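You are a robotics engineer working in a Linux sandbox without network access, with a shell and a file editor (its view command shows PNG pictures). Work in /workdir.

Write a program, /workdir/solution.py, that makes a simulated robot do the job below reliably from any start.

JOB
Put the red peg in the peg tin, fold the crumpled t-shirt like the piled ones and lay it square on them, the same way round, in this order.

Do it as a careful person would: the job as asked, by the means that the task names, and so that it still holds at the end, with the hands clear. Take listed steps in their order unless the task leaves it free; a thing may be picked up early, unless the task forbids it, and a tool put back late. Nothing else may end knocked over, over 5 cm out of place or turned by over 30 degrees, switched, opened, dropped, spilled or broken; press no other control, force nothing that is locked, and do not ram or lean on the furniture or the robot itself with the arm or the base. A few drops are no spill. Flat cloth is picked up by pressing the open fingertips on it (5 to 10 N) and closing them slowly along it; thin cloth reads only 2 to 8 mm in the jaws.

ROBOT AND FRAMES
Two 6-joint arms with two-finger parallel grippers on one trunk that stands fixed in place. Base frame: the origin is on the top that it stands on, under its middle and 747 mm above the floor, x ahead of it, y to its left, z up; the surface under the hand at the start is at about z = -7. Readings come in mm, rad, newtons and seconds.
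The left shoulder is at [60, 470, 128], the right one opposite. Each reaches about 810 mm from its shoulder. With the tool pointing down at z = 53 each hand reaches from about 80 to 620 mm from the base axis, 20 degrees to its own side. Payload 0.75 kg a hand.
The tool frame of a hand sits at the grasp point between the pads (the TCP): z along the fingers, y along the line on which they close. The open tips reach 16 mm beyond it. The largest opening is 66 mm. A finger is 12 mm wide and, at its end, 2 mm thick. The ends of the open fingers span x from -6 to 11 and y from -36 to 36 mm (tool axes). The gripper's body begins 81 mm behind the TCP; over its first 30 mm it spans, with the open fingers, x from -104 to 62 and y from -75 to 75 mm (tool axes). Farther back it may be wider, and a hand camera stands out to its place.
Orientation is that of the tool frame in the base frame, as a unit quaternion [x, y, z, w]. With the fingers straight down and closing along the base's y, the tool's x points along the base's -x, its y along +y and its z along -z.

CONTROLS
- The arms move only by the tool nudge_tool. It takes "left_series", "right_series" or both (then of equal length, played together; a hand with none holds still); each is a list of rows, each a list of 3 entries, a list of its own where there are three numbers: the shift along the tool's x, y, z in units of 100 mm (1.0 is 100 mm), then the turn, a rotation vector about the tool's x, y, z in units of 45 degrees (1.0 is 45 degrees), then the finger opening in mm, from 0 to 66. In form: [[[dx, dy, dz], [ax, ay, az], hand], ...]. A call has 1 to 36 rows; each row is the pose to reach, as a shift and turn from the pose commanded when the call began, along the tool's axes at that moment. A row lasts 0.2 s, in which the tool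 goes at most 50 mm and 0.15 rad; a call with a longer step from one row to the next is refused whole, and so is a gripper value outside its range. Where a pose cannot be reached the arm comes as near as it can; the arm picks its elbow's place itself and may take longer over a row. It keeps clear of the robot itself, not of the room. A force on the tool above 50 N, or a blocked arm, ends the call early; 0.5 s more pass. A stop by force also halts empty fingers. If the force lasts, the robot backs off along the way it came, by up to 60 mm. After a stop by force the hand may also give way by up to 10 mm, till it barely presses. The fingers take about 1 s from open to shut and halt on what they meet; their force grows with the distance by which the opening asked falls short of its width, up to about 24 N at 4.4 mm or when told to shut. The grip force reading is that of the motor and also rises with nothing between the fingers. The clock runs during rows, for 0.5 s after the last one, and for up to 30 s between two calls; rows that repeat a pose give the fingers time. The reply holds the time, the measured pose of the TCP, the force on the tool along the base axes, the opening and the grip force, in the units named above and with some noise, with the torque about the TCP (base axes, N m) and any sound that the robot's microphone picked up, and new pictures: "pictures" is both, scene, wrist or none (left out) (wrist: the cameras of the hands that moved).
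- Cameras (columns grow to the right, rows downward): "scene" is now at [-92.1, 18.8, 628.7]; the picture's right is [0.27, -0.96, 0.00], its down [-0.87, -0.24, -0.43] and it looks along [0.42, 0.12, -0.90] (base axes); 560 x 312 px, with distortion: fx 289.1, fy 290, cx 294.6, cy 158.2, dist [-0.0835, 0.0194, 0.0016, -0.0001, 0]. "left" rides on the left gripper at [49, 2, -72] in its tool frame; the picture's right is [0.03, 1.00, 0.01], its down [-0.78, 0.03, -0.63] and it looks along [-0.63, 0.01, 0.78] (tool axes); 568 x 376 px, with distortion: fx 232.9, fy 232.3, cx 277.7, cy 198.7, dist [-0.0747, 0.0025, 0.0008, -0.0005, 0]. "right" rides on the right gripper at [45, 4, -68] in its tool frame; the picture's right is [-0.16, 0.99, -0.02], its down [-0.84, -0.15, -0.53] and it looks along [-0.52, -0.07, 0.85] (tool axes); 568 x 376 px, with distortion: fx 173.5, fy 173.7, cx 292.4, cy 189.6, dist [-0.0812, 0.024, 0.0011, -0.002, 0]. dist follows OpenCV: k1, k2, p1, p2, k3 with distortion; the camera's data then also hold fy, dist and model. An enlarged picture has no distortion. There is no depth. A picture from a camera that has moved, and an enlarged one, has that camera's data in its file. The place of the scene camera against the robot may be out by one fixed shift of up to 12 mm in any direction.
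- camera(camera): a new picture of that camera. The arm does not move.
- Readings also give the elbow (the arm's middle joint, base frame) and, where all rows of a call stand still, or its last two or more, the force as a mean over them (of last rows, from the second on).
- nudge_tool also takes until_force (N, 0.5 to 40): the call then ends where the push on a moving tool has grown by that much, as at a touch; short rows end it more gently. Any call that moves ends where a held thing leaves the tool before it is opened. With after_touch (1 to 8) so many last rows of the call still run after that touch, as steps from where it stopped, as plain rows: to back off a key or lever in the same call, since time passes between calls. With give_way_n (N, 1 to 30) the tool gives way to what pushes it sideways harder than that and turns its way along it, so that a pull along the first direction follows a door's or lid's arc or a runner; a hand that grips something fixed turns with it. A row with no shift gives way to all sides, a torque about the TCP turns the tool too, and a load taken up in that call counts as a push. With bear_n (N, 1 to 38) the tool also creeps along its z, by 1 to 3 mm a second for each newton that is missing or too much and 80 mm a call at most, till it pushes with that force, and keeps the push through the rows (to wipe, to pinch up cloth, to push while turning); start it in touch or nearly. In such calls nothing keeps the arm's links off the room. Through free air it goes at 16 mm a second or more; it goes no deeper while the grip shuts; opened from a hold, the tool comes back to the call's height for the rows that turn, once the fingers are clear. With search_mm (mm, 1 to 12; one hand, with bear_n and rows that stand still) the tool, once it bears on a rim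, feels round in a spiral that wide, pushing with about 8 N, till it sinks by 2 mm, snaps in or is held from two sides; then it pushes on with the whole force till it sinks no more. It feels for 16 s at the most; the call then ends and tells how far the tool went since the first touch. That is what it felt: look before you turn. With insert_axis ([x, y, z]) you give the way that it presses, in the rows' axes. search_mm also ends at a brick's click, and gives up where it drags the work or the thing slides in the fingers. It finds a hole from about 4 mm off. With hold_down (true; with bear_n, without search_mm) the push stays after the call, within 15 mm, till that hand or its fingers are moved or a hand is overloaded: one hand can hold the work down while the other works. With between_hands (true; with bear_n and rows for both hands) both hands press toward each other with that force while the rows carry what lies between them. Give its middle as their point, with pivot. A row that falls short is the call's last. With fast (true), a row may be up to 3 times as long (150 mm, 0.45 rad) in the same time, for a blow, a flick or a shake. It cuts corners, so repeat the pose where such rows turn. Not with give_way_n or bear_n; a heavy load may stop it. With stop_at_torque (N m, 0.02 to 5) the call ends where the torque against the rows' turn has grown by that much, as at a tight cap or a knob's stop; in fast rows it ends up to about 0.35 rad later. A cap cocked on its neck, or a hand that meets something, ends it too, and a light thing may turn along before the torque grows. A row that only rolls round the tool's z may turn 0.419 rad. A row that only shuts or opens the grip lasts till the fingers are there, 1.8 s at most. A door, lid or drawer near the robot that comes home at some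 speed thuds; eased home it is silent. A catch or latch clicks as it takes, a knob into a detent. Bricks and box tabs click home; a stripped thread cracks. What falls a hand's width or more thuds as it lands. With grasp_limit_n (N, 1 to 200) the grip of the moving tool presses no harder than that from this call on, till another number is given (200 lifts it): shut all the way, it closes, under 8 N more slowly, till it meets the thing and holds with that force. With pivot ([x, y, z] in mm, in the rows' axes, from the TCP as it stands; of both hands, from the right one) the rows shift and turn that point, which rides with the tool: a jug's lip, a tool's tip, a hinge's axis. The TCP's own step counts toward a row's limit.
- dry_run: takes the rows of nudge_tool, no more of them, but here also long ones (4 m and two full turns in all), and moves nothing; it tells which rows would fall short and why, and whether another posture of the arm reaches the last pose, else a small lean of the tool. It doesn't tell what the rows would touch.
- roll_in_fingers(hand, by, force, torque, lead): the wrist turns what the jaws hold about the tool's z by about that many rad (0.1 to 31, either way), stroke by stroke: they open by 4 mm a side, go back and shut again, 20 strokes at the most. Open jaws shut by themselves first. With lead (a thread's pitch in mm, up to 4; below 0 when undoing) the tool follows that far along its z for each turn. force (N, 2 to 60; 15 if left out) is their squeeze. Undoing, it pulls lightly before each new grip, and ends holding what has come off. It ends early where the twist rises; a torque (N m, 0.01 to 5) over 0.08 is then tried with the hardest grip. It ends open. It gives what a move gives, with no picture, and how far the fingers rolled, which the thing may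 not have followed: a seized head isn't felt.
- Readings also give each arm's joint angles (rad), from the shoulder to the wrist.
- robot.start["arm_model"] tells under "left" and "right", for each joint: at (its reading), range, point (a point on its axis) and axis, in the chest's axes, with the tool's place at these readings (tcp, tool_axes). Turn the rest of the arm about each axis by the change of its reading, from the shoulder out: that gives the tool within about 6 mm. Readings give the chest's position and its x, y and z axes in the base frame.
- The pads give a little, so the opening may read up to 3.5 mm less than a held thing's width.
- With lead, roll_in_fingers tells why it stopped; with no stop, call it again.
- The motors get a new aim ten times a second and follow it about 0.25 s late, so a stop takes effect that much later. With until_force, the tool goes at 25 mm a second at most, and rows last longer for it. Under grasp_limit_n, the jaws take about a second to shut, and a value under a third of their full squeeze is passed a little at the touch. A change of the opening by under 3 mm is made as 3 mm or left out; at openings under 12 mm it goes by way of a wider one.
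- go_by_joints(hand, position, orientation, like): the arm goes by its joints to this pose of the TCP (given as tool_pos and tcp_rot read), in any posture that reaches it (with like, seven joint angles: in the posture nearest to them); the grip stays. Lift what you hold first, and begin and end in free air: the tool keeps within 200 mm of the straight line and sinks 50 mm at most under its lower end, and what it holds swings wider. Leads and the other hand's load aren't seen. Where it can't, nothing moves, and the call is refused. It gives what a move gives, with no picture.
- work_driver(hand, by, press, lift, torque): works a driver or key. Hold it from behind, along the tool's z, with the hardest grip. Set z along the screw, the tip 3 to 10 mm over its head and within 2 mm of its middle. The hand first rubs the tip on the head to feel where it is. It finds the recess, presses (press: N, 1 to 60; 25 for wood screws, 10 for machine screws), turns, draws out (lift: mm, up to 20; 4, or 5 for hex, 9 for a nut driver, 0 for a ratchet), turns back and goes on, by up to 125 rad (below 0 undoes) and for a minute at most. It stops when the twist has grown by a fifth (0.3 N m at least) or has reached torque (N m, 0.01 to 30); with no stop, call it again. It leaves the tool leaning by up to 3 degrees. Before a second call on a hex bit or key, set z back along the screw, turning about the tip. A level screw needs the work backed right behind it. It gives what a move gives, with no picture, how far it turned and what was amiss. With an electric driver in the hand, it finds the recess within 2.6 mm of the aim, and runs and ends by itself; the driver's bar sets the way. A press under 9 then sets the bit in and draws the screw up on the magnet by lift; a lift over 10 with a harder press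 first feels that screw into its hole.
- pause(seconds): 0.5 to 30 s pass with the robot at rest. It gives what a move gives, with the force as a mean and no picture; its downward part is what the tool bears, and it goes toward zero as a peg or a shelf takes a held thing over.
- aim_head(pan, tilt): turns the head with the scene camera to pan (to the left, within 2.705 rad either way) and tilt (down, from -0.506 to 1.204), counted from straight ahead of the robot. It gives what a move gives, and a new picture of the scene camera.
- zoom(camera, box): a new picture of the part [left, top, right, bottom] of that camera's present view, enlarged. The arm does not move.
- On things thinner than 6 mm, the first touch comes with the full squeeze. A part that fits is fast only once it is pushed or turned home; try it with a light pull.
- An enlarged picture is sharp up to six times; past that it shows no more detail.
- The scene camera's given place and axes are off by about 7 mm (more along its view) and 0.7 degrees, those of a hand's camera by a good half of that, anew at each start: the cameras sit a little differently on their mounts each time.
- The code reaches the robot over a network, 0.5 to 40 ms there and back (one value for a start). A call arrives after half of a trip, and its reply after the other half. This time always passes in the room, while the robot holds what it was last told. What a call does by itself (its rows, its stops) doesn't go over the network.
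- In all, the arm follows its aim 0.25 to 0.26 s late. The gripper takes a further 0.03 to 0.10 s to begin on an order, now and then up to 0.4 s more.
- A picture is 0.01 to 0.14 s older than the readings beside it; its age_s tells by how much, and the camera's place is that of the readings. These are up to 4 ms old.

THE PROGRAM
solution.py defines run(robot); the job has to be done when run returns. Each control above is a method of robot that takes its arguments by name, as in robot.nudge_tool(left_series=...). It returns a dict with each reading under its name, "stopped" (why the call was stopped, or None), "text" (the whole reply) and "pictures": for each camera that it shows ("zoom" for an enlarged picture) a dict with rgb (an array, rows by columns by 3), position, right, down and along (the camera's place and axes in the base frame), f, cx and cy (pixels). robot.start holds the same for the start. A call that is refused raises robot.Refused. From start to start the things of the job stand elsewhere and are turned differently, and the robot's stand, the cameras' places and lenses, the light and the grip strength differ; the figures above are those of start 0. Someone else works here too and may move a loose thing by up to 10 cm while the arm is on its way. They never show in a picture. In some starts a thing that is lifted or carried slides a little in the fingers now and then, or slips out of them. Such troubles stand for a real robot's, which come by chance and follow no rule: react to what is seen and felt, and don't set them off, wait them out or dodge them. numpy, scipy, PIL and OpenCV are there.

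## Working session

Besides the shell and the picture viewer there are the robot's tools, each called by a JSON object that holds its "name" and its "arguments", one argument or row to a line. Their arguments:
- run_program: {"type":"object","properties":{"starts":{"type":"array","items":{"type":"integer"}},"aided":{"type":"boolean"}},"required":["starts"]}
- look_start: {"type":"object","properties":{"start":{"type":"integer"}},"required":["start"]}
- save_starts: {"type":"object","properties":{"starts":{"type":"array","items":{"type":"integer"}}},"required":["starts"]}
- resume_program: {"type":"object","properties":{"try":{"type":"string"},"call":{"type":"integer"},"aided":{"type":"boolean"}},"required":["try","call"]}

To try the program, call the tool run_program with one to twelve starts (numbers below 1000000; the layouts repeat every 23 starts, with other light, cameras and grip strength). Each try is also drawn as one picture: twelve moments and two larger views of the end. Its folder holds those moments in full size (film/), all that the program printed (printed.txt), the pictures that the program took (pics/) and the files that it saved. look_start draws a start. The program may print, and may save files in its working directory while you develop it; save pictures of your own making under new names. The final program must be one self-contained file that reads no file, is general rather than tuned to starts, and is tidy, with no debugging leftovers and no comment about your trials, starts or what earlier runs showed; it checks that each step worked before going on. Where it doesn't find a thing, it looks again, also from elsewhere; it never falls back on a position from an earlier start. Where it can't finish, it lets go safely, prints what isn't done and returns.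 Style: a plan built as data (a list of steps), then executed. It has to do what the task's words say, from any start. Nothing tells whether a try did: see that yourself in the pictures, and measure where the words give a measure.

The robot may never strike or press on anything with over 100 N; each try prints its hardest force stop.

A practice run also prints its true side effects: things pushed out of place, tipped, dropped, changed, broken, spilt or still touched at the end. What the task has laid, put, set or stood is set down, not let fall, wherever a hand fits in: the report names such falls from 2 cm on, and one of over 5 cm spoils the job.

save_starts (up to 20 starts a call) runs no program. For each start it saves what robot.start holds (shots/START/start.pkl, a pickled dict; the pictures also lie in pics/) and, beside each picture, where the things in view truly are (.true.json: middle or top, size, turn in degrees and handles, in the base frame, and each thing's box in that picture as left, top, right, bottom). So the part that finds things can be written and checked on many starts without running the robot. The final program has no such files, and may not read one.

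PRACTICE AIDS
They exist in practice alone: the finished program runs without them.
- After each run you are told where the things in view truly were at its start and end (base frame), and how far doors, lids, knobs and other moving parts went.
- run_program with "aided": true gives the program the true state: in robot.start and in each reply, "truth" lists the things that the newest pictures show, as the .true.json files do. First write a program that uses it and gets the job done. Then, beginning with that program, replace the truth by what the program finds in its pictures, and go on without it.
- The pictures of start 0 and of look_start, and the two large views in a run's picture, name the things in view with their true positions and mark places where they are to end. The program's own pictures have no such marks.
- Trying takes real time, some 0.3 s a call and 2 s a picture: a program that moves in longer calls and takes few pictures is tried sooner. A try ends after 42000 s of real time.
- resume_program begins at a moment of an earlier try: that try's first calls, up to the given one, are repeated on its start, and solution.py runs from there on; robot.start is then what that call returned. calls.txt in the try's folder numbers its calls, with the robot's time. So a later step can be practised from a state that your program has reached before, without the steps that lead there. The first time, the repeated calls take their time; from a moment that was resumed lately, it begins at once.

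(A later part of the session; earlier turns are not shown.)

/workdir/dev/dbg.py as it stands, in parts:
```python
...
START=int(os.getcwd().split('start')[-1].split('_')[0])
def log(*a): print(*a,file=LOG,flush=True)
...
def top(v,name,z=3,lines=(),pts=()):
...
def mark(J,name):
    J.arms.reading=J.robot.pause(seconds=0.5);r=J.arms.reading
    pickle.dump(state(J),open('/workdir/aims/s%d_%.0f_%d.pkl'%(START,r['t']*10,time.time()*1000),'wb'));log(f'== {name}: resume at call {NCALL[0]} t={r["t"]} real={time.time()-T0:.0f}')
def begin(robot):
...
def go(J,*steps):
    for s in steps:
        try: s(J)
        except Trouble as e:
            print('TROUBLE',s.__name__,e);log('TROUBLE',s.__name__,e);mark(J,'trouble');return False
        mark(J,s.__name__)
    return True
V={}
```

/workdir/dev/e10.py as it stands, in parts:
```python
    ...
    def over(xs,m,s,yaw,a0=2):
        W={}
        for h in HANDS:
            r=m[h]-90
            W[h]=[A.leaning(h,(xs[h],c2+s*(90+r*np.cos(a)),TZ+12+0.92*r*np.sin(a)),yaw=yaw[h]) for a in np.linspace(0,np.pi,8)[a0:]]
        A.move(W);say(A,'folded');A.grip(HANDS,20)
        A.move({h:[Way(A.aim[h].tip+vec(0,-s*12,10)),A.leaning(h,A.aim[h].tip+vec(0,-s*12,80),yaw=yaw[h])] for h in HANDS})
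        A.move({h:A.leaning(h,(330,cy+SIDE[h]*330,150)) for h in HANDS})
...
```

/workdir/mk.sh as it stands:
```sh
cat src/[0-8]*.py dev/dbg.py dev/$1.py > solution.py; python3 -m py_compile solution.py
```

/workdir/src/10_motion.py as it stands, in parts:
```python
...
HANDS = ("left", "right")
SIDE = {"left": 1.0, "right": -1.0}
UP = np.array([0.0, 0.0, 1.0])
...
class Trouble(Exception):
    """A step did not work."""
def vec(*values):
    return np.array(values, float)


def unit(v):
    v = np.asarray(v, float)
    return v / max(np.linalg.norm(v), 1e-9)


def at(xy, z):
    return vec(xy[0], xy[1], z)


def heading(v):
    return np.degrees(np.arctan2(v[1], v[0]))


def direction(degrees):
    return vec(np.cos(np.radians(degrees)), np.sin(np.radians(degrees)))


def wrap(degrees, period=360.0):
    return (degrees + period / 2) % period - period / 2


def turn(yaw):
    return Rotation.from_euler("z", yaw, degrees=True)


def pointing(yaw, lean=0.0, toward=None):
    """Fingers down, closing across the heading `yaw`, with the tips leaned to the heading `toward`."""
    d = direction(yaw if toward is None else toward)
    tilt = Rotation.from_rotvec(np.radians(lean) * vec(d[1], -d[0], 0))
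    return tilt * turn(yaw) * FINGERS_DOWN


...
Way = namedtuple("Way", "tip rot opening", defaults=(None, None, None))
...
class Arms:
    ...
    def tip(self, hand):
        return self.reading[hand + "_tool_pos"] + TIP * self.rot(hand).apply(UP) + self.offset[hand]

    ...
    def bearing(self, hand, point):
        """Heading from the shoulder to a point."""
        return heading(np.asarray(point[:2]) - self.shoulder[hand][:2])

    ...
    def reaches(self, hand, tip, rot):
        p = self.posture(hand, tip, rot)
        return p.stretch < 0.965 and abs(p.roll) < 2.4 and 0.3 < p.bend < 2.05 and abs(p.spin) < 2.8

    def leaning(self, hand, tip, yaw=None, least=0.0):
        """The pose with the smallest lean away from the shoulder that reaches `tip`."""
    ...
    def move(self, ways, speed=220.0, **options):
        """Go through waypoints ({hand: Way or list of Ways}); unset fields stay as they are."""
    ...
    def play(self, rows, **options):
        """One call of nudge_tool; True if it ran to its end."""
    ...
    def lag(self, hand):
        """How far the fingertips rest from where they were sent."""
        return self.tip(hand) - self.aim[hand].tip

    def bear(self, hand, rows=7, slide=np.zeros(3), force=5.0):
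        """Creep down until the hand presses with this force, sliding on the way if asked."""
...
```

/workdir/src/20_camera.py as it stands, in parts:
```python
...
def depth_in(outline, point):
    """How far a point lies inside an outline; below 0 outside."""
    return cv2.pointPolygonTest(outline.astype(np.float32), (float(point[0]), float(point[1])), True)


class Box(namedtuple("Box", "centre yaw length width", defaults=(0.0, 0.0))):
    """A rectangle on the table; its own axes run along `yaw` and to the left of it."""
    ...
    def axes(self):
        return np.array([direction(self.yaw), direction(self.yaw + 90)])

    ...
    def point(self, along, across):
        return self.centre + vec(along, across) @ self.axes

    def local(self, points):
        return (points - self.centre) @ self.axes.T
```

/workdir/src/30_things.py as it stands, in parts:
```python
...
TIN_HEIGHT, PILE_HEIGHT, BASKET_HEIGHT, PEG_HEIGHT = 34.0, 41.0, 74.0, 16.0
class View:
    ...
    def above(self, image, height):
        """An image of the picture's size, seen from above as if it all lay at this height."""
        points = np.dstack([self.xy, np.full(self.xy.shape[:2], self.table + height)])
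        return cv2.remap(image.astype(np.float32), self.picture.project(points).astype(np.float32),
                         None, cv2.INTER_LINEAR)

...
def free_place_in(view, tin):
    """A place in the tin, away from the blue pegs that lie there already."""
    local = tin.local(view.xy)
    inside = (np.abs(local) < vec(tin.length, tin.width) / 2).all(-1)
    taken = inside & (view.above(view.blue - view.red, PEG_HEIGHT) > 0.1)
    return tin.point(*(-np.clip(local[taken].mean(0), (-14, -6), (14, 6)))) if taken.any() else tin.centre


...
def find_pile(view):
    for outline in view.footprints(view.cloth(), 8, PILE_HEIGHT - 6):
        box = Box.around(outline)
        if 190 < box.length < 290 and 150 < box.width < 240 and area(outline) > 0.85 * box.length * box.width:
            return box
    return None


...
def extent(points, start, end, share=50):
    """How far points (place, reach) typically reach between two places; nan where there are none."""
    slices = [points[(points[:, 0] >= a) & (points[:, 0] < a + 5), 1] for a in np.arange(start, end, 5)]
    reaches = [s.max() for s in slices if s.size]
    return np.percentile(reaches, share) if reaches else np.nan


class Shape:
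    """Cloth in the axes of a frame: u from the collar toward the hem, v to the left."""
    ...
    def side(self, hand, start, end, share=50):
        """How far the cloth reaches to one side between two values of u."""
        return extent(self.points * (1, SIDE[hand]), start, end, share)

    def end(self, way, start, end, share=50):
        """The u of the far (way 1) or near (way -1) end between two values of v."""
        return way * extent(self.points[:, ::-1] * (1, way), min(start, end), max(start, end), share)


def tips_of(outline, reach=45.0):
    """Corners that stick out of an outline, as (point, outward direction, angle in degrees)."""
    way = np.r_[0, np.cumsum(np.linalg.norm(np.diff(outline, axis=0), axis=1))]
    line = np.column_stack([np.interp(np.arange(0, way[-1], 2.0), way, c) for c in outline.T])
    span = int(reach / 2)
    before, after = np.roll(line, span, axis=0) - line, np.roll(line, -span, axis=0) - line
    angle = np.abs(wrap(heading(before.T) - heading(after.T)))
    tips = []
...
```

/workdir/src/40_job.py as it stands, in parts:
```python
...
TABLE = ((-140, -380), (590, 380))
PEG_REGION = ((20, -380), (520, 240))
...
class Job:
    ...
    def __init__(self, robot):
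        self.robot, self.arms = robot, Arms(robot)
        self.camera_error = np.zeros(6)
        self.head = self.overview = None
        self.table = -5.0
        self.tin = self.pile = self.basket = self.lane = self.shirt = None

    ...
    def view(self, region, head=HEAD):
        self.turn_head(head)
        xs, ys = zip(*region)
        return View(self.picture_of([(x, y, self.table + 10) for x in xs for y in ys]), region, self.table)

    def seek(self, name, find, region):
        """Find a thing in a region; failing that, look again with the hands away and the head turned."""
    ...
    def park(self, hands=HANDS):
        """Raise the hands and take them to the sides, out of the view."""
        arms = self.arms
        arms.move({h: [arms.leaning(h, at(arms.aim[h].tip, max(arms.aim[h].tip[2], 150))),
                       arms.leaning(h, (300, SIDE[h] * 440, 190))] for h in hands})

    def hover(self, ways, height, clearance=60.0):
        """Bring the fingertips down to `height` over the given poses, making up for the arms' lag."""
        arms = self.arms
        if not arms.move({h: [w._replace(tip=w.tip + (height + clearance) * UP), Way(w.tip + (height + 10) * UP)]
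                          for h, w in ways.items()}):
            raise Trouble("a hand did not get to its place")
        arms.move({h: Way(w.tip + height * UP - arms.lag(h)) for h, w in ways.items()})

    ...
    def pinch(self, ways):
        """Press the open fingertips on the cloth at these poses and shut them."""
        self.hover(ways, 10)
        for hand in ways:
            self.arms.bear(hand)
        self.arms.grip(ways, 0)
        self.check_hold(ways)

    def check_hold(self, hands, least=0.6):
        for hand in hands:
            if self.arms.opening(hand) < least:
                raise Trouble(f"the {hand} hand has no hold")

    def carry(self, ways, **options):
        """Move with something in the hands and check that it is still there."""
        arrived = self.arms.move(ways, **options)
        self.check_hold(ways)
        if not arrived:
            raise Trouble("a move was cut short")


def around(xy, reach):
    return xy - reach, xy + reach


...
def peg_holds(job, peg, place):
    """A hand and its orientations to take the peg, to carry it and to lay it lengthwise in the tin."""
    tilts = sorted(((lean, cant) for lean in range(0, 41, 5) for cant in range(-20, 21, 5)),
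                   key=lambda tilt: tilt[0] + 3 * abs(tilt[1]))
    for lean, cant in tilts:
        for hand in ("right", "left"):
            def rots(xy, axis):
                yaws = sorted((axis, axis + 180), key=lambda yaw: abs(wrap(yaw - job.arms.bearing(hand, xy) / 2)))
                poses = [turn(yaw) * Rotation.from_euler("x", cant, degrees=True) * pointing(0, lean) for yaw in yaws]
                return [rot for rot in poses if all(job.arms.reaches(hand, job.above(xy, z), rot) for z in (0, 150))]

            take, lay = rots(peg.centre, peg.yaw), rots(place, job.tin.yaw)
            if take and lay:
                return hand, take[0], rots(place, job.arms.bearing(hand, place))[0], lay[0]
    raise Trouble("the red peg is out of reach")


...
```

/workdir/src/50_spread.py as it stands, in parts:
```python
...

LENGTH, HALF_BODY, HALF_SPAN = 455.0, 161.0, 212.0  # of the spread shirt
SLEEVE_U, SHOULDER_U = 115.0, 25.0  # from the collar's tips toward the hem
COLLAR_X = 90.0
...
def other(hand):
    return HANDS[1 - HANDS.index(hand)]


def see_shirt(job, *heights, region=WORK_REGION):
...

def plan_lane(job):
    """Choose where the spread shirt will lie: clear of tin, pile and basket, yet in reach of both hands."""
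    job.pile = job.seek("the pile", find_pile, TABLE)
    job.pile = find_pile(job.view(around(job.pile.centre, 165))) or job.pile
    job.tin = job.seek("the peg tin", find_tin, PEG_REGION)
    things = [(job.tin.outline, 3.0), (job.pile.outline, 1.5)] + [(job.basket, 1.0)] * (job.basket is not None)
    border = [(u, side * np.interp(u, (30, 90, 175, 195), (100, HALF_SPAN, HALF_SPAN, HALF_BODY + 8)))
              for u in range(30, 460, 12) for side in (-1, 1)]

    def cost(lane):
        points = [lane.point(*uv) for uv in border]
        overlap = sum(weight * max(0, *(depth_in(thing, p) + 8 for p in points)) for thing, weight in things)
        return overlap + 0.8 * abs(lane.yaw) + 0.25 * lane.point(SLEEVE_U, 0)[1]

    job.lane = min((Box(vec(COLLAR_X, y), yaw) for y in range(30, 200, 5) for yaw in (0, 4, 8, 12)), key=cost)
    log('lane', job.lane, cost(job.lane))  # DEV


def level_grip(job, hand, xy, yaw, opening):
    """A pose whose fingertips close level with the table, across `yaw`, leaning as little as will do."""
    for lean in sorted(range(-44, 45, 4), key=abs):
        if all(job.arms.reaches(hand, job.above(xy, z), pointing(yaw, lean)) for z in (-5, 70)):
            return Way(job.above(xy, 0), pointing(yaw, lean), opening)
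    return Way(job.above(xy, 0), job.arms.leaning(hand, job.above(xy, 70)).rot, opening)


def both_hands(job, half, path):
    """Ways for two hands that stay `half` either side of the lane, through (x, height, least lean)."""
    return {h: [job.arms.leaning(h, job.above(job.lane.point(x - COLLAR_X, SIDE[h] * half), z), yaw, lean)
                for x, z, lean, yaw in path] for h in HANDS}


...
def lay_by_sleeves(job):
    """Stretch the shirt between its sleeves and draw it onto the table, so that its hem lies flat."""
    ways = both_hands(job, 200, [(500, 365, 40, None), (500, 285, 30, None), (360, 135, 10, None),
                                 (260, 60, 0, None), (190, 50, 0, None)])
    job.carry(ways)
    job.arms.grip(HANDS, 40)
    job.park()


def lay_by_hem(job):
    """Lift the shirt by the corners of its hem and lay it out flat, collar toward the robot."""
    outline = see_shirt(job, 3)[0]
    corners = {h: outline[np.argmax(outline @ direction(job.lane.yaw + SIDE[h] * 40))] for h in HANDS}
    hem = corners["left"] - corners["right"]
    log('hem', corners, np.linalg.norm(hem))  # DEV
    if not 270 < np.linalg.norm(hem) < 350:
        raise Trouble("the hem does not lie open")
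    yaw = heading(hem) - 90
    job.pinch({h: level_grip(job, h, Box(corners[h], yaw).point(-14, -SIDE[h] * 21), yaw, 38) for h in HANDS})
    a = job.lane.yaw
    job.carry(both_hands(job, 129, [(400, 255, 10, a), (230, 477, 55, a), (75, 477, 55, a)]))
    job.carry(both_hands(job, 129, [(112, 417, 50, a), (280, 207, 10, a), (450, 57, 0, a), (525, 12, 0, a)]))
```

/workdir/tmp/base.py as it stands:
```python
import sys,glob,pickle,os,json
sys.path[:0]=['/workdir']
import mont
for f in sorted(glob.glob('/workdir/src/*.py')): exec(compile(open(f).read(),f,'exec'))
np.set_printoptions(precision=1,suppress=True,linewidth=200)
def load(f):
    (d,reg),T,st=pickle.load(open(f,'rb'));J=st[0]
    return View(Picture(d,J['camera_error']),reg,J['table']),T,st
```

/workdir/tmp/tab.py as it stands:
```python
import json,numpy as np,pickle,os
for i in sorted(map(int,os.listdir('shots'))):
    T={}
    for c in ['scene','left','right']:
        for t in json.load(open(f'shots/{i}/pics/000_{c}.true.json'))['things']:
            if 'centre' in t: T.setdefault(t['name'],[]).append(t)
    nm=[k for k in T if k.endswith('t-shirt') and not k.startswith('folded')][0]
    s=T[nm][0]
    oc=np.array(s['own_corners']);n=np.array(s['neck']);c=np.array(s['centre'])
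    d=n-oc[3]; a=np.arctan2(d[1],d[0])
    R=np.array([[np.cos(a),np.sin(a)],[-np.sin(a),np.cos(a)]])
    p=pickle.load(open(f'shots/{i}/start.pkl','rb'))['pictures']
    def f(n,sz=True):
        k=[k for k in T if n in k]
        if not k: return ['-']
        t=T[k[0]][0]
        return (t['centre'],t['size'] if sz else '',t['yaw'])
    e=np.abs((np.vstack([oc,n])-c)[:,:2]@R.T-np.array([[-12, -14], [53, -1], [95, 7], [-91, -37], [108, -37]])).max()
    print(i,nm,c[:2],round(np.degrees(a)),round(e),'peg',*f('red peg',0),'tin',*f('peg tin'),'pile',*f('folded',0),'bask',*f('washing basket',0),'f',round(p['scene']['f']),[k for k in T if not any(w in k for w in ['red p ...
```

View /workdir/tmp/v.png

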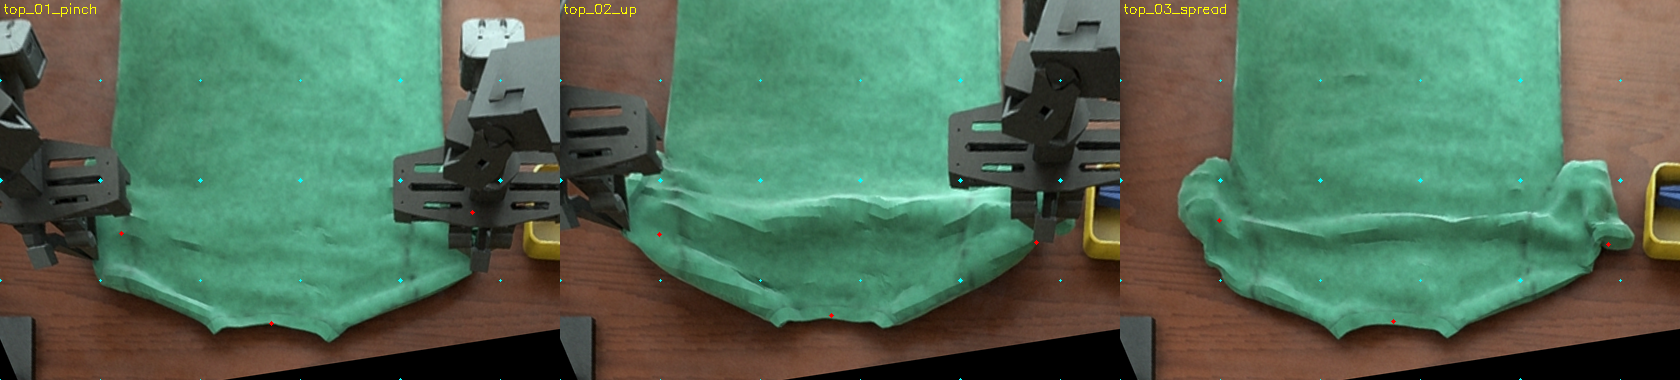

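```bash
cd /workdir; python3 tmp/tab.py 2>/dev/null | cut -c1-150; cat tmp/p.py
```

```text
0 green t-shirt [123. 217.] 90 0 peg [97.0, -36.0, 1.0]  22.0 tin [259.0, -184.0, 10.0] [137.0, 76.0, 34.0] -94.0 pile [36.0, -235.0, 24.0]  -93.0 bas
1 green t-shirt [ 82. 176.] 89 1 peg [273.0, 63.0, 6.0]  -23.0 tin [337.0, -160.0, 14.0] [149.0, 75.0, 33.0] -117.0 pile [8.0, -235.0, 29.0]  -95.0 ba
2 green t-shirt [171. 227.] 127 1 peg [186.0, 58.0, 6.0]  -177.0 tin [360.0, -199.0, 14.0] [143.0, 69.0, 32.0] -96.0 pile [103.0, -227.0, 29.0]  -89.0
3 green t-shirt [171. 202.] 115 1 peg [388.0, 44.0, 0.0]  -123.0 tin [232.0, -255.0, 11.0] [139.0, 70.0, 37.0] -103.0 pile [20.0, -204.0, 23.0]  -93.0
4 green t-shirt [151. 206.] 133 1 peg [286.0, 109.0, 3.0]  86.0 tin [311.0, -159.0, 13.0] [133.0, 80.0, 37.0] -94.0 pile [35.0, -241.0, 26.0]  -91.0 b
5 green t-shirt [121. 207.] 91 1 peg [129.0, -20.0, 0.0]  166.0 tin [283.0, -207.0, 9.0] [129.0, 73.0, 33.0] -105.0 pile [39.0, -248.0, 23.0]  -84.0 b
6 green t-shirt [137. 202.] 137 1 peg [101.0, 33.0, 4.0]  -149.0 tin [231.0, -192.0, 15.0] [149.0, 76.0, 36.0] -62.0 pile - bask [375.0, 583.0, 32.0] 
7 green t-shirt [102. 216.] 129 1 peg [196.0, 18.0, 5.0]  -34.0 tin [268.0, -249.0, 14.0] [146.0, 75.0, 33.0] -118.0 pile [19.0, -199.0, 29.0]  -93.0 
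8 green t-shirt [196. 206.] 106 1 peg [147.0, -29.0, 1.0]  -46.0 tin [306.0, -216.0, 10.0] [134.0, 73.0, 33.0] -92.0 pile [67.0, -242.0, 25.0]  -87.0 
9 green t-shirt [198. 171.] 123 1 peg [252.0, 42.0, 6.0]  -20.0 tin [318.0, -135.0, 16.0] [148.0, 75.0, 36.0] -61.0 pile [57.0, -188.0, 30.0]  -90.0 b
10 green t-shirt [112. 202.] 88 1 peg [281.0, -25.0, 6.0]  29.0 tin [361.0, -244.0, 16.0] [151.0, 77.0, 36.0] -70.0 pile [51.0, -199.0, 30.0]  -93.0 b
11 green t-shirt [113. 150.] 117 1 peg [401.0, 53.0, 4.0]  -153.0 tin [301.0, -204.0, 14.0] [136.0, 77.0, 35.0] -103.0 pile [54.0, -195.0, 28.0]  -96.
12 green t-shirt [135. 174.] 102 1 peg [110.0, 3.0, 6.0]  65.0 tin [325.0, -128.0, 15.0] [150.0, 80.0, 33.0] -77.0 pile [32.0, -235.0, 30.0]  -97.0 ba
13 green t-shirt [171. 163.] 125 1 peg [318.0, -11.0, 6.0]  -63.0 tin [234.0, -275.0, 17.0] [146.0, 73.0, 37.0] -106.0 pile [-18.0, -229.0, 29.0]  -91
14 green t-shirt [205. 146.] 93 1 peg [355.0, -21.0, 3.0]  -76.0 tin [333.0, -197.0, 14.0] [138.0, 71.0, 37.0] -96.0 pile [94.0, -218.0, 27.0]  -92.0 
15 green t-shirt [159. 192.] 106 1 peg [279.0, 18.0, 7.0]  104.0 tin [349.0, -167.0, 16.0] [135.0, 81.0, 35.0] -108.0 pile [54.0, -225.0, 30.0]  -89.0
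16 green t-shirt [172. 190.] 113 1 peg [382.0, 118.0, 7.0]  -147.0 tin [323.0, -153.0, 16.0] [133.0, 70.0, 34.0] -83.0 pile [29.0, -180.0, 30.0]  -97.
17 green t-shirt [176. 220.] 94 1 peg [302.0, 114.0, 5.0]  -155.0 tin [338.0, -138.0, 16.0] [149.0, 72.0, 37.0] -73.0 pile [56.0, -254.0, 28.0]  -91.0
18 green t-shirt [117. 213.] 98 1 peg [118.0, 27.0, -1.0]  6.0 tin [384.0, -84.0, 9.0] [142.0, 75.0, 36.0] -76.0 pile [61.0, -244.0, 22.0]  -88.0 bask
19 green t-shirt [ 50. 159.] 121 1 peg [251.0, -32.0, 2.0]  99.0 tin [304.0, -222.0, 12.0] [147.0, 76.0, 37.0] -101.0 pile [0.0, -231.0, 25.0]  -86.0 
20 green t-shirt [182. 183.] 91 1 peg [101.0, 24.0, 4.0]  43.0 tin [317.0, -199.0, 13.0] [143.0, 76.0, 35.0] -94.0 pile [39.0, -232.0, 26.0]  -95.0 ba
21 green t-shirt [169. 140.] 129 1 peg [114.0, -77.0, 2.0]  -22.0 tin [322.0, -197.0, 12.0] [150.0, 71.0, 34.0] -95.0 pile [12.0, -225.0, 26.0]  -82.0
22 green t-shirt [224. 184.] 115 1 peg [296.0, 19.0, 6.0]  117.0 tin [325.0, -211.0, 14.0] [140.0, 69.0, 34.0] -71.0 pile [67.0, -216.0, 29.0]  -84.0 
23 green t-shirt [123. 217.] 90 1 peg [97.0, -35.0, 1.0]  22.0 tin [259.0, -184.0, 10.0] [137.0, 76.0, 34.0] -94.0 pile [36.0, -235.0, 24.0]  -93.0 ba
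24 green t-shirt [ 82. 176.] 89 1 peg [273.0, 62.0, 6.0]  -23.0 tin [337.0, -160.0, 14.0] [149.0, 75.0, 33.0] -117.0 pile [8.0, -235.0, 29.0]  -95.0 b
25 green t-shirt [171. 227.] 127 1 peg [186.0, 58.0, 6.0]  -177.0 tin [360.0, -199.0, 14.0] [143.0, 69.0, 32.0] -96.0 pile [103.0, -227.0, 29.0]  -89.
46 green t-shirt [123. 217.] 90 1 peg [97.0, -35.0, 1.0]  22.0 tin [259.0, -184.0, 10.0] [137.0, 76.0, 34.0] -94.0 pile [36.0, -235.0, 24.0]  -93.0 ba
47 green t-shirt [ 82. 176.] 89 1 peg [273.0, 62.0, 6.0]  -23.0 tin [337.0, -160.0, 14.0] [149.0, 75.0, 33.0] -117.0 pile [8.0, -235.0, 29.0]  -95.0 b
100 green t-shirt [196. 206.] 106 1 peg [147.0, -29.0, 1.0]  -46.0 tin [306.0, -216.0, 10.0] [134.0, 73.0, 33.0] -92.0 pile [67.0, -242.0, 25.0]  -87.
101 green t-shirt [198. 171.] 123 1 peg [252.0, 42.0, 6.0]  -20.0 tin [318.0, -135.0, 16.0] [148.0, 75.0, 36.0] -61.0 pile [57.0, -188.0, 30.0]  -90.0
102 green t-shirt [112. 202.] 88 1 peg [281.0, -25.0, 6.0]  29.0 tin [361.0, -244.0, 16.0] [151.0, 77.0, 36.0] -70.0 pile [51.0, -199.0, 30.0]  -93.0 
103 green t-shirt [113. 150.] 117 1 peg [401.0, 53.0, 4.0]  -153.0 tin [301.0, -204.0, 14.0] [136.0, 77.0, 35.0] -103.0 pile [54.0, -195.0, 28.0]  -96
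104 green t-shirt [135. 174.] 102 1 peg [110.0, 3.0, 6.0]  65.0 tin [325.0, -128.0, 15.0] [150.0, 80.0, 33.0] -77.0 pile [32.0, -235.0, 30.0]  -97.0 b
105 green t-shirt [171. 163.] 125 1 peg [318.0, -11.0, 6.0]  -63.0 tin [234.0, -275.0, 17.0] [146.0, 73.0, 37.0] -106.0 pile [-18.0, -229.0, 29.0]  -9
106 green t-shirt [205. 146.] 93 1 peg [355.0, -21.0, 3.0]  -76.0 tin [333.0, -197.0, 14.0] [138.0, 71.0, 37.0] -96.0 pile [94.0, -218.0, 27.0]  -92.0
107 green t-shirt [159. 192.] 106 1 peg [279.0, 18.0, 7.0]  104.0 tin [349.0, -167.0, 16.0] [135.0, 81.0, 35.0] -108.0 pile [54.0, -225.0, 30.0]  -89.
108 green t-shirt [172. 190.] 113 1 peg [382.0, 118.0, 7.0]  -147.0 tin [323.0, -153.0, 16.0] [133.0, 70.0, 34.0] -83.0 pile [29.0, -180.0, 30.0]  -97
109 green t-shirt [176. 220.] 94 1 peg [302.0, 114.0, 5.0]  -155.0 tin [338.0, -138.0, 16.0] [149.0, 72.0, 37.0] -73.0 pile [56.0, -254.0, 28.0]  -91.
110 green t-shirt [117. 213.] 98 1 peg [118.0, 27.0, -1.0]  6.0 tin [384.0, -84.0, 9.0] [142.0, 75.0, 36.0] -76.0 pile [61.0, -244.0, 22.0]  -88.0 bas
111 green t-shirt [ 50. 159.] 121 1 peg [251.0, -32.0, 2.0]  99.0 tin [304.0, -222.0, 12.0] [147.0, 76.0, 37.0] -101.0 pile [0.0, -231.0, 25.0]  -86.0
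exec(open('tmp/base.py').read())
class R0: start=pickle.load(open('shots/0/start.pkl','rb'))
A=Arms(R0)
def show(h,L):
    for p,R in L:
        q=A.posture(h,vec(*p),R);W=vec(*p)-215.7*R.apply(UP);w=W-A.shoulder[h]
        pts=np.array([vec(*p)+R.apply(o) for o in ([-95,0,-125],[0,75,-105],[0,-75,-105],[55,0,-90])])
        post=lambda P:np.hypot(P[...,0]+0.146*P[...,2],P[...,1])
        print(h[0],np.round(p).tolist(),'str %.2f roll %.2f bend %.2f spin %.2f'%q,'wrist r %.0f az %.0f z %.0f'%(np.hypot(*w[:2]),heading(w),w[2]),'post',post(pts).round(),round(post(np.linspace(W,vec(*p),9)).min()))
if __name__=='__main__':
  for k,h in enumerate(HANDS):
    s=SIDE[h];y=45+s*75;sg=lambda *a:side_grip(h,0,*a)
    show(h,[((520,y+s*25,80),sg(0,42,180)),((590,y,35),sg(20,44,175))]+[((405+183*np.cos(a),y,20+155*np.sin(a)+25*a/3.14),sg(*g)) for a,g in zip(np.linspace(0,np.pi,7)[1:],[(15, 42, 150), (10, 38, 125), (5, 30, 100), (10, 25, 70), (22, 25, 40), (35, 32, 12)])]+[((211,y,24),sg(38,36,3)),((211,y+s*75,130),sg(38,36,3)),((230,y+s*20,17),sg(40,39,0)),((245,y,90),sg(35,32,25)),((280,y,180),sg(20,35,60)),((300,y,280),sg(0,42,90))])
    for px,py in ((-18,-229),(56,-254),(0,-190)):
        y=py+s*72;rear=px-115;print()
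        path=[(215, 290, 95, (-5, 55), (-25, 30)), (60, 285, 105, (-30, 60), (-55, 32)),(rear + 10, 216, 125, (-50, 64), (-65, 45))]+[(rear+175*direction(a)[0],63+157*direction(a)[1],f,l,r) for a,f,l,r in ((65, 135, (-42, 60), (-65, 45)), (40, 150, (-36, 55), (-62, 44)),(0, 175, (-30, 46), (-55, 42)))]
        show(h,[((u,y,z),sg(*an[k],f)) for u,z,f,*an in path])
```

```bash
cd /workdir; cp -r src tmp/src_039; python3 - <<'E'
import re
p='src/40_job.py';s=open(p).read()
s=s.replace('''            take, lay = rots(peg.centre, peg.yaw), rots(place, job.tin.yaw)
            if take and lay:
                return hand, take[0], rots(place, job.arms.bearing(hand, place))[0], lay[0]
''','''            take, lay = rots(peg.centre, peg.yaw), rots(place, job.tin.yaw)
            if take and lay:
                return hand, take[0], job.arms.leaning(hand, job.above(place, 150)).rot, lay[0]
''')
open(p,'w').write(s)
p='src/30_things.py';s=open(p).read()
s=s.replace("(-14, -6), (14, 6)","(-14, -10), (14, 10)")
s=s.replace('''        return way * extent(self.points[:, ::-1] * (1, way), min(start, end), max(start, end), share)
''','''        return way * extent(self.points[:, ::-1] * (1, way), min(start, end), max(start, end), share)

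    def corner(self, hand):
        """The u of a far corner and how far it lies to its side, from the edges that meet there."""
        end, out = self.points[np.argmax(self.points @ direction(SIDE[hand] * 40))] * (1, SIDE[hand])
        for _ in range(2):
            end = self.end(1, SIDE[hand] * (out - 45), SIDE[hand] * (out - 12))
            out = self.side(hand, end - 45, end - 12)
        return end, out
''')
open(p,'w').write(s)
p='src/50_spread.py';s=open(p).read()
a=s.index('def plan_lane');b=s.index('def level_grip')
s=s[:a]+'''def plan_lanes(job):
    """Choose where the shirt is spread and where it is folded: clear of other things, in reach of both hands."""
    job.pile = job.seek("the pile", find_pile, TABLE)
    job.pile = find_pile(job.view(around(job.pile.centre, 165))) or job.pile
    job.tin = job.seek("the peg tin", find_tin, PEG_REGION)
    things = [(job.tin.outline, 3.0), (job.pile.outline, 2.0)] + [(job.basket, 1.0)] * (job.basket is not None)

    def best(places, widths):
        border = [(u, side * np.interp(u, places, widths)) for u in range(30, 460, 12) for side in (-1, 1)]

        def cost(lane):
            points = [lane.point(*uv) for uv in border]
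            overlap = sum(weight * max(0, *(depth_in(thing, p) + 8 for p in points)) for thing, weight in things)
            return overlap + 0.6 * abs(lane.yaw) + 0.25 * abs(lane.point(SLEEVE_U, 0)[1] - 45)

        return min((Box(vec(COLLAR_X, y), yaw) for y in range(10, 200, 5) for yaw in (0, 4, 8, 12)), key=cost)

    job.lane = best((30, 90, 175, 195), (110, HALF_SPAN, HALF_SPAN - 25, HALF_BODY + 12))
    job.fold_lane = best((0, 460), (120, 120))
    log('lanes', job.lane, job.fold_lane)  # DEV


'''+s[b:]
s=s.replace("455.0, 161.0, 212.0","455.0, 156.0, 235.0")
s=s.replace('''[(500, 365, 40, None), (500, 285, 30, None), (360, 135, 10, None),''','''[(540, 375, 45, None), (470, 280, 30, None), (345, 140, 10, None),''')
a=s.index('def lay_by_hem')
s=s[:a]+'''def lay_by_hem(job):
    """Lift the shirt by the corners of its hem and lay it out flat, collar toward the robot."""
    arms, lane = job.arms, job.lane
    shape = Shape(see_shirt(job, 3)[:1], lane)
    corners = {h: lane.point(*vec(*shape.corner(h)) * (1, SIDE[h])) for h in HANDS}
    hem = corners["left"] - corners["right"]
    log('hem', corners, np.linalg.norm(hem))  # DEV
    if not 270 < np.linalg.norm(hem) < 350:
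        raise Trouble("the hem does not lie open")
    yaw = heading(hem) - 90
    job.pinch({h: level_grip(job, h, Box(corners[h], yaw).point(-17, -SIDE[h] * 22), yaw, 38) for h in HANDS})
    a = lane.yaw
    if V.get('dip'):
        job.carry(both_hands(job, 129, [(440, 255, 20, a), (340, 477, 60, a), (290, 400, 50, a), (120, 225, 10, a), (75, 477, 55, a)]))
    else:
        job.carry(both_hands(job, 129, [(400, 255, 10, a), (230, 477, 55, a), (75, 477, 55, a)]))
    job.carry(both_hands(job, 129, [(112, 417, 50, a), (280, 207, 10, a), (450, 57, 0, a), (525, 14, 0, a)]))
    arms.grip(HANDS, 22)
    arms.move({h: Way(arms.aim[h].tip + at(SIDE[h] * 15 * lane.axes[1], 10)) for h in HANDS})
    job.park()
    job.shirt = lane
'''
open(p,'w').write(s)
E
sed -i 's/self.lane = self.shirt = None/self.lane = self.fold_lane = self.shirt = None/' src/40_job.py
cat > src/60_fold.py <<'E'


# ---------------------------------------------------------------- steps: folding

HALF_FOLDED = 90.0
STRIP_REGION = ((30, -130), (600, 290))


def find_collar(outlines, frame):
    """The point midway between the two tips of the collar."""
    points = Shape(outlines, frame).points
    points = points[(points[:, 0] < points[:, 0].min() + 45) & (np.abs(points[:, 1]) < 125)]

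    def tips(v):
        return [points[np.argmin(points[:, 0] + 0.5 * np.abs(points[:, 1] - v - side * 53))] for side in (-1, 1)]

    def blunt(v):
        return sum(t[0] + 0.5 * abs(t[1] - v - side * 53) for side, t in zip((-1, 1), tips(v)))

    return frame.point(*np.mean(tips(min(range(-60, 61, 2), key=blunt)), axis=0))


def align(job, outlines, middle=lambda left, right: (left - right) / 2, waist=360):
    """Lay the shirt's frame through its collar and its waist, whose middle is found from its two sides."""
    frame = job.shirt._replace(centre=find_collar(outlines, job.shirt))
    shape = Shape(outlines, frame)
    v = middle(*(shape.side(h, waist - 40, waist + 40) for h in HANDS))
    job.shirt = frame._replace(yaw=frame.yaw + heading((waist, v)))
    profile(job, Shape(outlines, job.shirt))  # DEV
    return Shape(outlines, job.shirt)


def over_shirt(job, hand, path, yaw, least=0.0):
    """Ways through (u, v, height) of the shirt's frame."""
    return [job.arms.leaning(hand, job.above(job.shirt.point(u, v), z), yaw, least) for u, v, z in path]


def fold_side(job, side):
    """One hand at the hem's corner, the other at the sleeve, lay one side over the back."""
    arms, s = job.arms, SIDE[side]
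    outlines = see_shirt(job, 4)
    shape = align(job, outlines) if side == "right" else align(job, outlines, lambda left, right: HALF_FOLDED - right)
    shirt, inset, bite = job.shirt, V.get('inset', 12), 30
    hem_u, hem_out = shape.corner(side)
    out = shape.side(side, SLEEVE_U - 15, SLEEVE_U + 15) - inset
    while not arms.reaches(other(side), job.above(shirt.point(SLEEVE_U, s * out), 0),
                           pointing(arms.bearing(other(side), shirt.point(SLEEVE_U, s * out)), 46)) and out > 170:
        out -= 5
    spots = {side: (hem_u - 18, hem_out - inset), other(side): (SLEEVE_U, out)}
    grips = {h: level_grip(job, h, shirt.point(u, s * v), shirt.yaw, bite) for h, (u, v) in spots.items()}
    yaws = {h: heading(grips[h].rot.apply((0, 1, 0))) - 90 for h in HANDS}
    log('spots', spots, yaws)  # DEV
    job.pinch(grips)
    if side == "right" and shirt.local(job.fold_lane.point(SLEEVE_U, 0))[1] < -15:
        half = shape.side("left", 320, 400)
        job.shirt = Box(job.fold_lane.point(job.fold_lane.local(shirt.centre)[0], 0), job.fold_lane.yaw)
        job.carry({h: [arms.leaning(h, job.above(shirt.point(u, s * (v - 25)), 75), yaws[h])]
                   + over_shirt(job, h, [(u, s * (v - 38), 75)], yaws[h]) for h, (u, v) in spots.items()})
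        align(job, see_shirt(job, 4), lambda left, right: left - half, 390)
        spots = {h: (job.shirt.local(arms.tip(h)[:2])[0], v) for h, (u, v) in spots.items()}
    paths = {}
    for hand, (u, v) in spots.items():
        cloth = v - bite / 2
        landing = 2 * HALF_FOLDED - cloth + 9
        crest = min(landing + 70, 75)
        paths[hand] = [(u, s * crest, cloth - crest + 16), (u + 6 * (hand != side), s * landing, 16)]
    job.carry({h: over_shirt(job, h, path, yaws[h]) for h, path in paths.items()}, speed=150)
    profile(job, Shape(see_shirt(job, 7, region=STRIP_REGION), job.shirt))  # DEV
    arms.grip(HANDS, 18)
    arms.move({h: over_shirt(job, h, [(u, v - s * V.get('wipe', 28), z + 2), (u, v - s * 32, 90)], yaws[h])
               for h, (_, (u, v, z)) in paths.items()}, speed=150)
    job.park()


def fold_right(job):
    fold_side(job, "right")


def fold_left(job):
    fold_side(job, "left")


def fold_in_half(job):
    """Pinch the corners of the hem and lay it on the shoulders."""
    arms = job.arms
    shape = align(job, see_shirt(job, 7, region=STRIP_REGION))
    shirt, bite = job.shirt, 36
    spots = {h: (vec(*shape.corner(h)) - (15, 18)) * (1, SIDE[h]) for h in HANDS}
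    yaws = {h: arms.bearing(h, shirt.point(*spots[h])) - SIDE[h] * 15 for h in HANDS}
    job.pinch({h: level_grip(job, h, shirt.point(*spots[h]), yaws[h], bite) for h in HANDS})
    half = (spots["left"][1] - spots["right"][1]) / 2
    cloth = (spots["left"][0] + spots["right"][0] - bite) / 2
    landing = SHOULDER_U + bite - 4
    crease = (cloth + landing - 17) / 2
    log('half', spots, crease)  # DEV
    job.shirt = Box(shirt.point(max(175 - shirt.centre[0], 0), 0), shirt.yaw)

    def ways(path):
        return {h: [over_shirt(job, h, [(u, SIDE[h] * half, z)], job.shirt.yaw - SIDE[h] * yaw, 20)[0]
                    for u, z, yaw in path] for h in HANDS}

    job.carry(ways([(cloth - 50, 120, 60), (crease, cloth - crease + 5, 75), (landing + 60, 135, 90), (landing + 8, 50, 90)]))
    outlines = see_shirt(job, 6, region=around(job.shirt.point(115, 0), 190))
    job.shirt = job.shirt._replace(centre=find_collar(outlines, job.shirt))
    log('landing', job.shirt)  # DEV
    job.carry({h: w[0]._replace(tip=w[0].tip - arms.lag(h)) for h, w in ways([(landing, 22, 90)]).items()})
    arms.grip(HANDS, 22)
    arms.move(ways([(landing - V.get('wipe', 28), 22, 90), (landing - 28, 100, 90)]), speed=150)
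    job.park()


def side_grip(hand, yaw, slant, lean, flip):
    """Fingers leaned in from the side; `slant` swings them ahead, and `flip` (0 to 180) turns the jaws over."""
    return pointing(yaw - SIDE[hand] * (90 - slant), lean) * turn(SIDE[hand] * (90 - flip))


def scoop(job, edges, opening, depth):
    """Slide each hand's lower finger under a side of the cloth ({hand: (xy, rot)}) and shut it."""
    arms = job.arms
    inward = {h: -SIDE[h] * at(job.shirt.axes[1], 0) for h in edges}
    across = {h: rot.apply((0, 1, 0)) * np.sign(rot.apply((0, 1, 0))[2]) for h, (_, rot) in edges.items()}
    job.hover({h: Way(job.above(xy, 0) + across[h] * opening / 2 - 14 * inward[h], rot, opening)
               for h, (xy, rot) in edges.items()}, 10)
    for hand in edges:
        arms.bear(hand, force=4)
        arms.bear(hand, int((14 + depth) / 2.5), (14 + depth) * inward[hand], 3)
        if V.get('rake'):
            start = arms.aim[hand]
            arms.play([{hand: Way(start.tip - UP * across[hand][2] * (opening - w) / 2, start.rot, w)}
                       for w in np.arange(opening - 4, 20, -4)], bear_n=3, insert_axis=start.rot.inv().apply(-UP).tolist())
    arms.grip(edges, 0)


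def hold_ways(job, frame, half, path):
    """Ways for two side grips through (u, height, slant, lean, flip)."""
    return {h: [Way(job.above(frame.point(u, SIDE[h] * half), z), side_grip(h, frame.yaw, *angles))
                for u, z, *angles in path] for h in HANDS}


def lay_on_pile(job):
    """Take the packet by its shoulders, all layers, and turn it face up onto the pile."""
    arms = job.arms
    region = around(job.shirt.point(115, 0), 190)
    shape = align(job, see_shirt(job, 6, 16, region=region), waist=160)
    shirt = job.shirt
    grip_u, slant, lean = V.get('grip_u', 45), V.get('slant', 50), V.get('lean', 38)
    length = shape.end(1, -60, 60)
    scoop(job, {h: (shirt.point(grip_u, SIDE[h] * shape.side(h, 40, 90, 70)), side_grip(h, 0, slant, lean, 0)) for h in HANDS},
          60, V.get('depth', 22))
    see_shirt(job, 6, 16, region=region)  # DEV
    job.check_hold(HANDS, 3)
    half = np.linalg.norm(arms.tip("left") - arms.tip("right")) / 2 + V.get('spread', 0)
    grip = shirt.local((arms.tip("left") + arms.tip("right"))[:2] / 2)
    log('grip', grip, half, length)  # DEV
    job.carry(hold_ways(job, shirt, half, [(grip[0] + 15, 90, slant * 0.85, 32, 25), (grip[0] + 50, 180, slant * 0.5, 35, 60), (grip[0] + 60, 280, 0, 42, 90)]))
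    pile = job.pile._replace(yaw=wrap(job.pile.yaw, 180))
    radius, rear = length - grip[0], -length / 2
    # (along the pile, height, flip, left slant and lean, right slant and lean)
    path = [(215 - pile.centre[0], 290, 95, (-5, 55), (-25, 30)), (60 - pile.centre[0], 285, 105, (-30, 60), (-55, 32)),
            (rear, 270, 120, (-50, 64), (-65, 42)), (rear + 2, PILE_HEIGHT + radius - 8, 125, (-50, 64), (-65, 45))]
    for a, flip, left, right in ((65, 135, (-42, 60), (-65, 45)), (40, 150, (-36, 55), (-62, 44)),
                                 (18, 165, (-32, 50), (-58, 42)), (0, 175, (-30, 46), (-55, 42))):
        path.append((rear + radius * direction(a)[0], PILE_HEIGHT + 22 + (radius - 24) * direction(a)[1], flip, left, right))
    ways = {h: [Way(job.above(pile.point(u, SIDE[h] * half + grip[1]), z), side_grip(h, 0, *angles[k], flip))
                for u, z, flip, *angles in path] for k, h in enumerate(HANDS)}
    job.carry({h: w[:4] for h, w in ways.items()})
    top(job.view(around(pile.centre, 190)), 'down', 45, lines=[pile.outline])  # DEV
    job.carry({h: w[4:] for h, w in ways.items()})
    top(job.view(around(pile.centre, 190)), 'laid', 60, lines=[pile.outline])  # DEV
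    arms.grip(HANDS, 22)
    arms.move({h: [Way(arms.aim[h].tip + at(-d * unit(arms.aim[h].rot.apply(UP)[:2]), z)) for d, z in ((34, 4), (45, 50))]
               for h in HANDS}, speed=120)
    arms.move({h: arms.leaning(h, job.above(pile.point(260 - pile.centre[0], SIDE[h] * 130), 190)) for h in HANDS})
    job.park()
    top(job.view(around(pile.centre, 190)), 'final', 60, lines=[pile.outline])  # DEV
E
cat >> dev/dbg.py <<'E'
def profile(job,shape):
    r=lambda x:int(round(x)) if np.isfinite(x) else -1
    log('   prof',np.round(job.shirt.centre),round(job.shirt.yaw,1),*[h[0]+str([r(shape.side(h,u,u+30)) for u in range(30,int(shape.points[:,0].max())-25,30)]) for h in HANDS],'end',[r(shape.end(1,v-20,v+20)) for v in (55,0,-55)])
E
cat > dev/f2.py <<'E'
VAR={0:dict(inset=6),1:dict(inset=6,rake=1,depth=10),2:dict(dip=1,inset=6,slant=-10,grip_u=62),4:dict(inset=14,rake=1,depth=10),5:dict(inset=14,wipe=4),8:dict(dip=1,inset=14,rake=1,depth=10,slant=-10,grip_u=62),
9:dict(inset=6,wipe=4,slant=-10,grip_u=62),12:dict(inset=14),16:dict(dip=1,inset=6,wipe=4),17:dict(dip=1,inset=14,rake=1,depth=10),18:dict(inset=10),19:dict(inset=10,rake=1,depth=10,slant=-10,grip_u=62)}
def run(robot):
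    V.update(VAR.get(START,{}));log(V)
    J=begin(robot);go(J,calibrate,stow_peg,plan_lanes,take_sleeves,lay_by_sleeves,lay_by_hem,fold_right,fold_left,fold_in_half,lay_on_pile)
E
python3 - <<'E'
p='/workdir/dev/dbg.py';s=open(p).read()
s=s.replace('''        try: s(J)
        except Trouble as e:
            print('TROUBLE',s.__name__,e);log('TROUBLE',s.__name__,e);mark(J,'trouble');return False
''','''        for i in range(3):
            try: s(J);break
            except Trouble as e:
                print('TROUBLE',s.__name__,e);log('TROUBLE',s.__name__,e);mark(J,'trouble')
                if i==2 or max(J.arms.tip(h)[2] for h in HANDS)>40: return False
                J.arms.grip(HANDS,30);J.park()
''')
open(p,'w').write(s)
E
sh mk.sh f2
```

```text
(no output)
```

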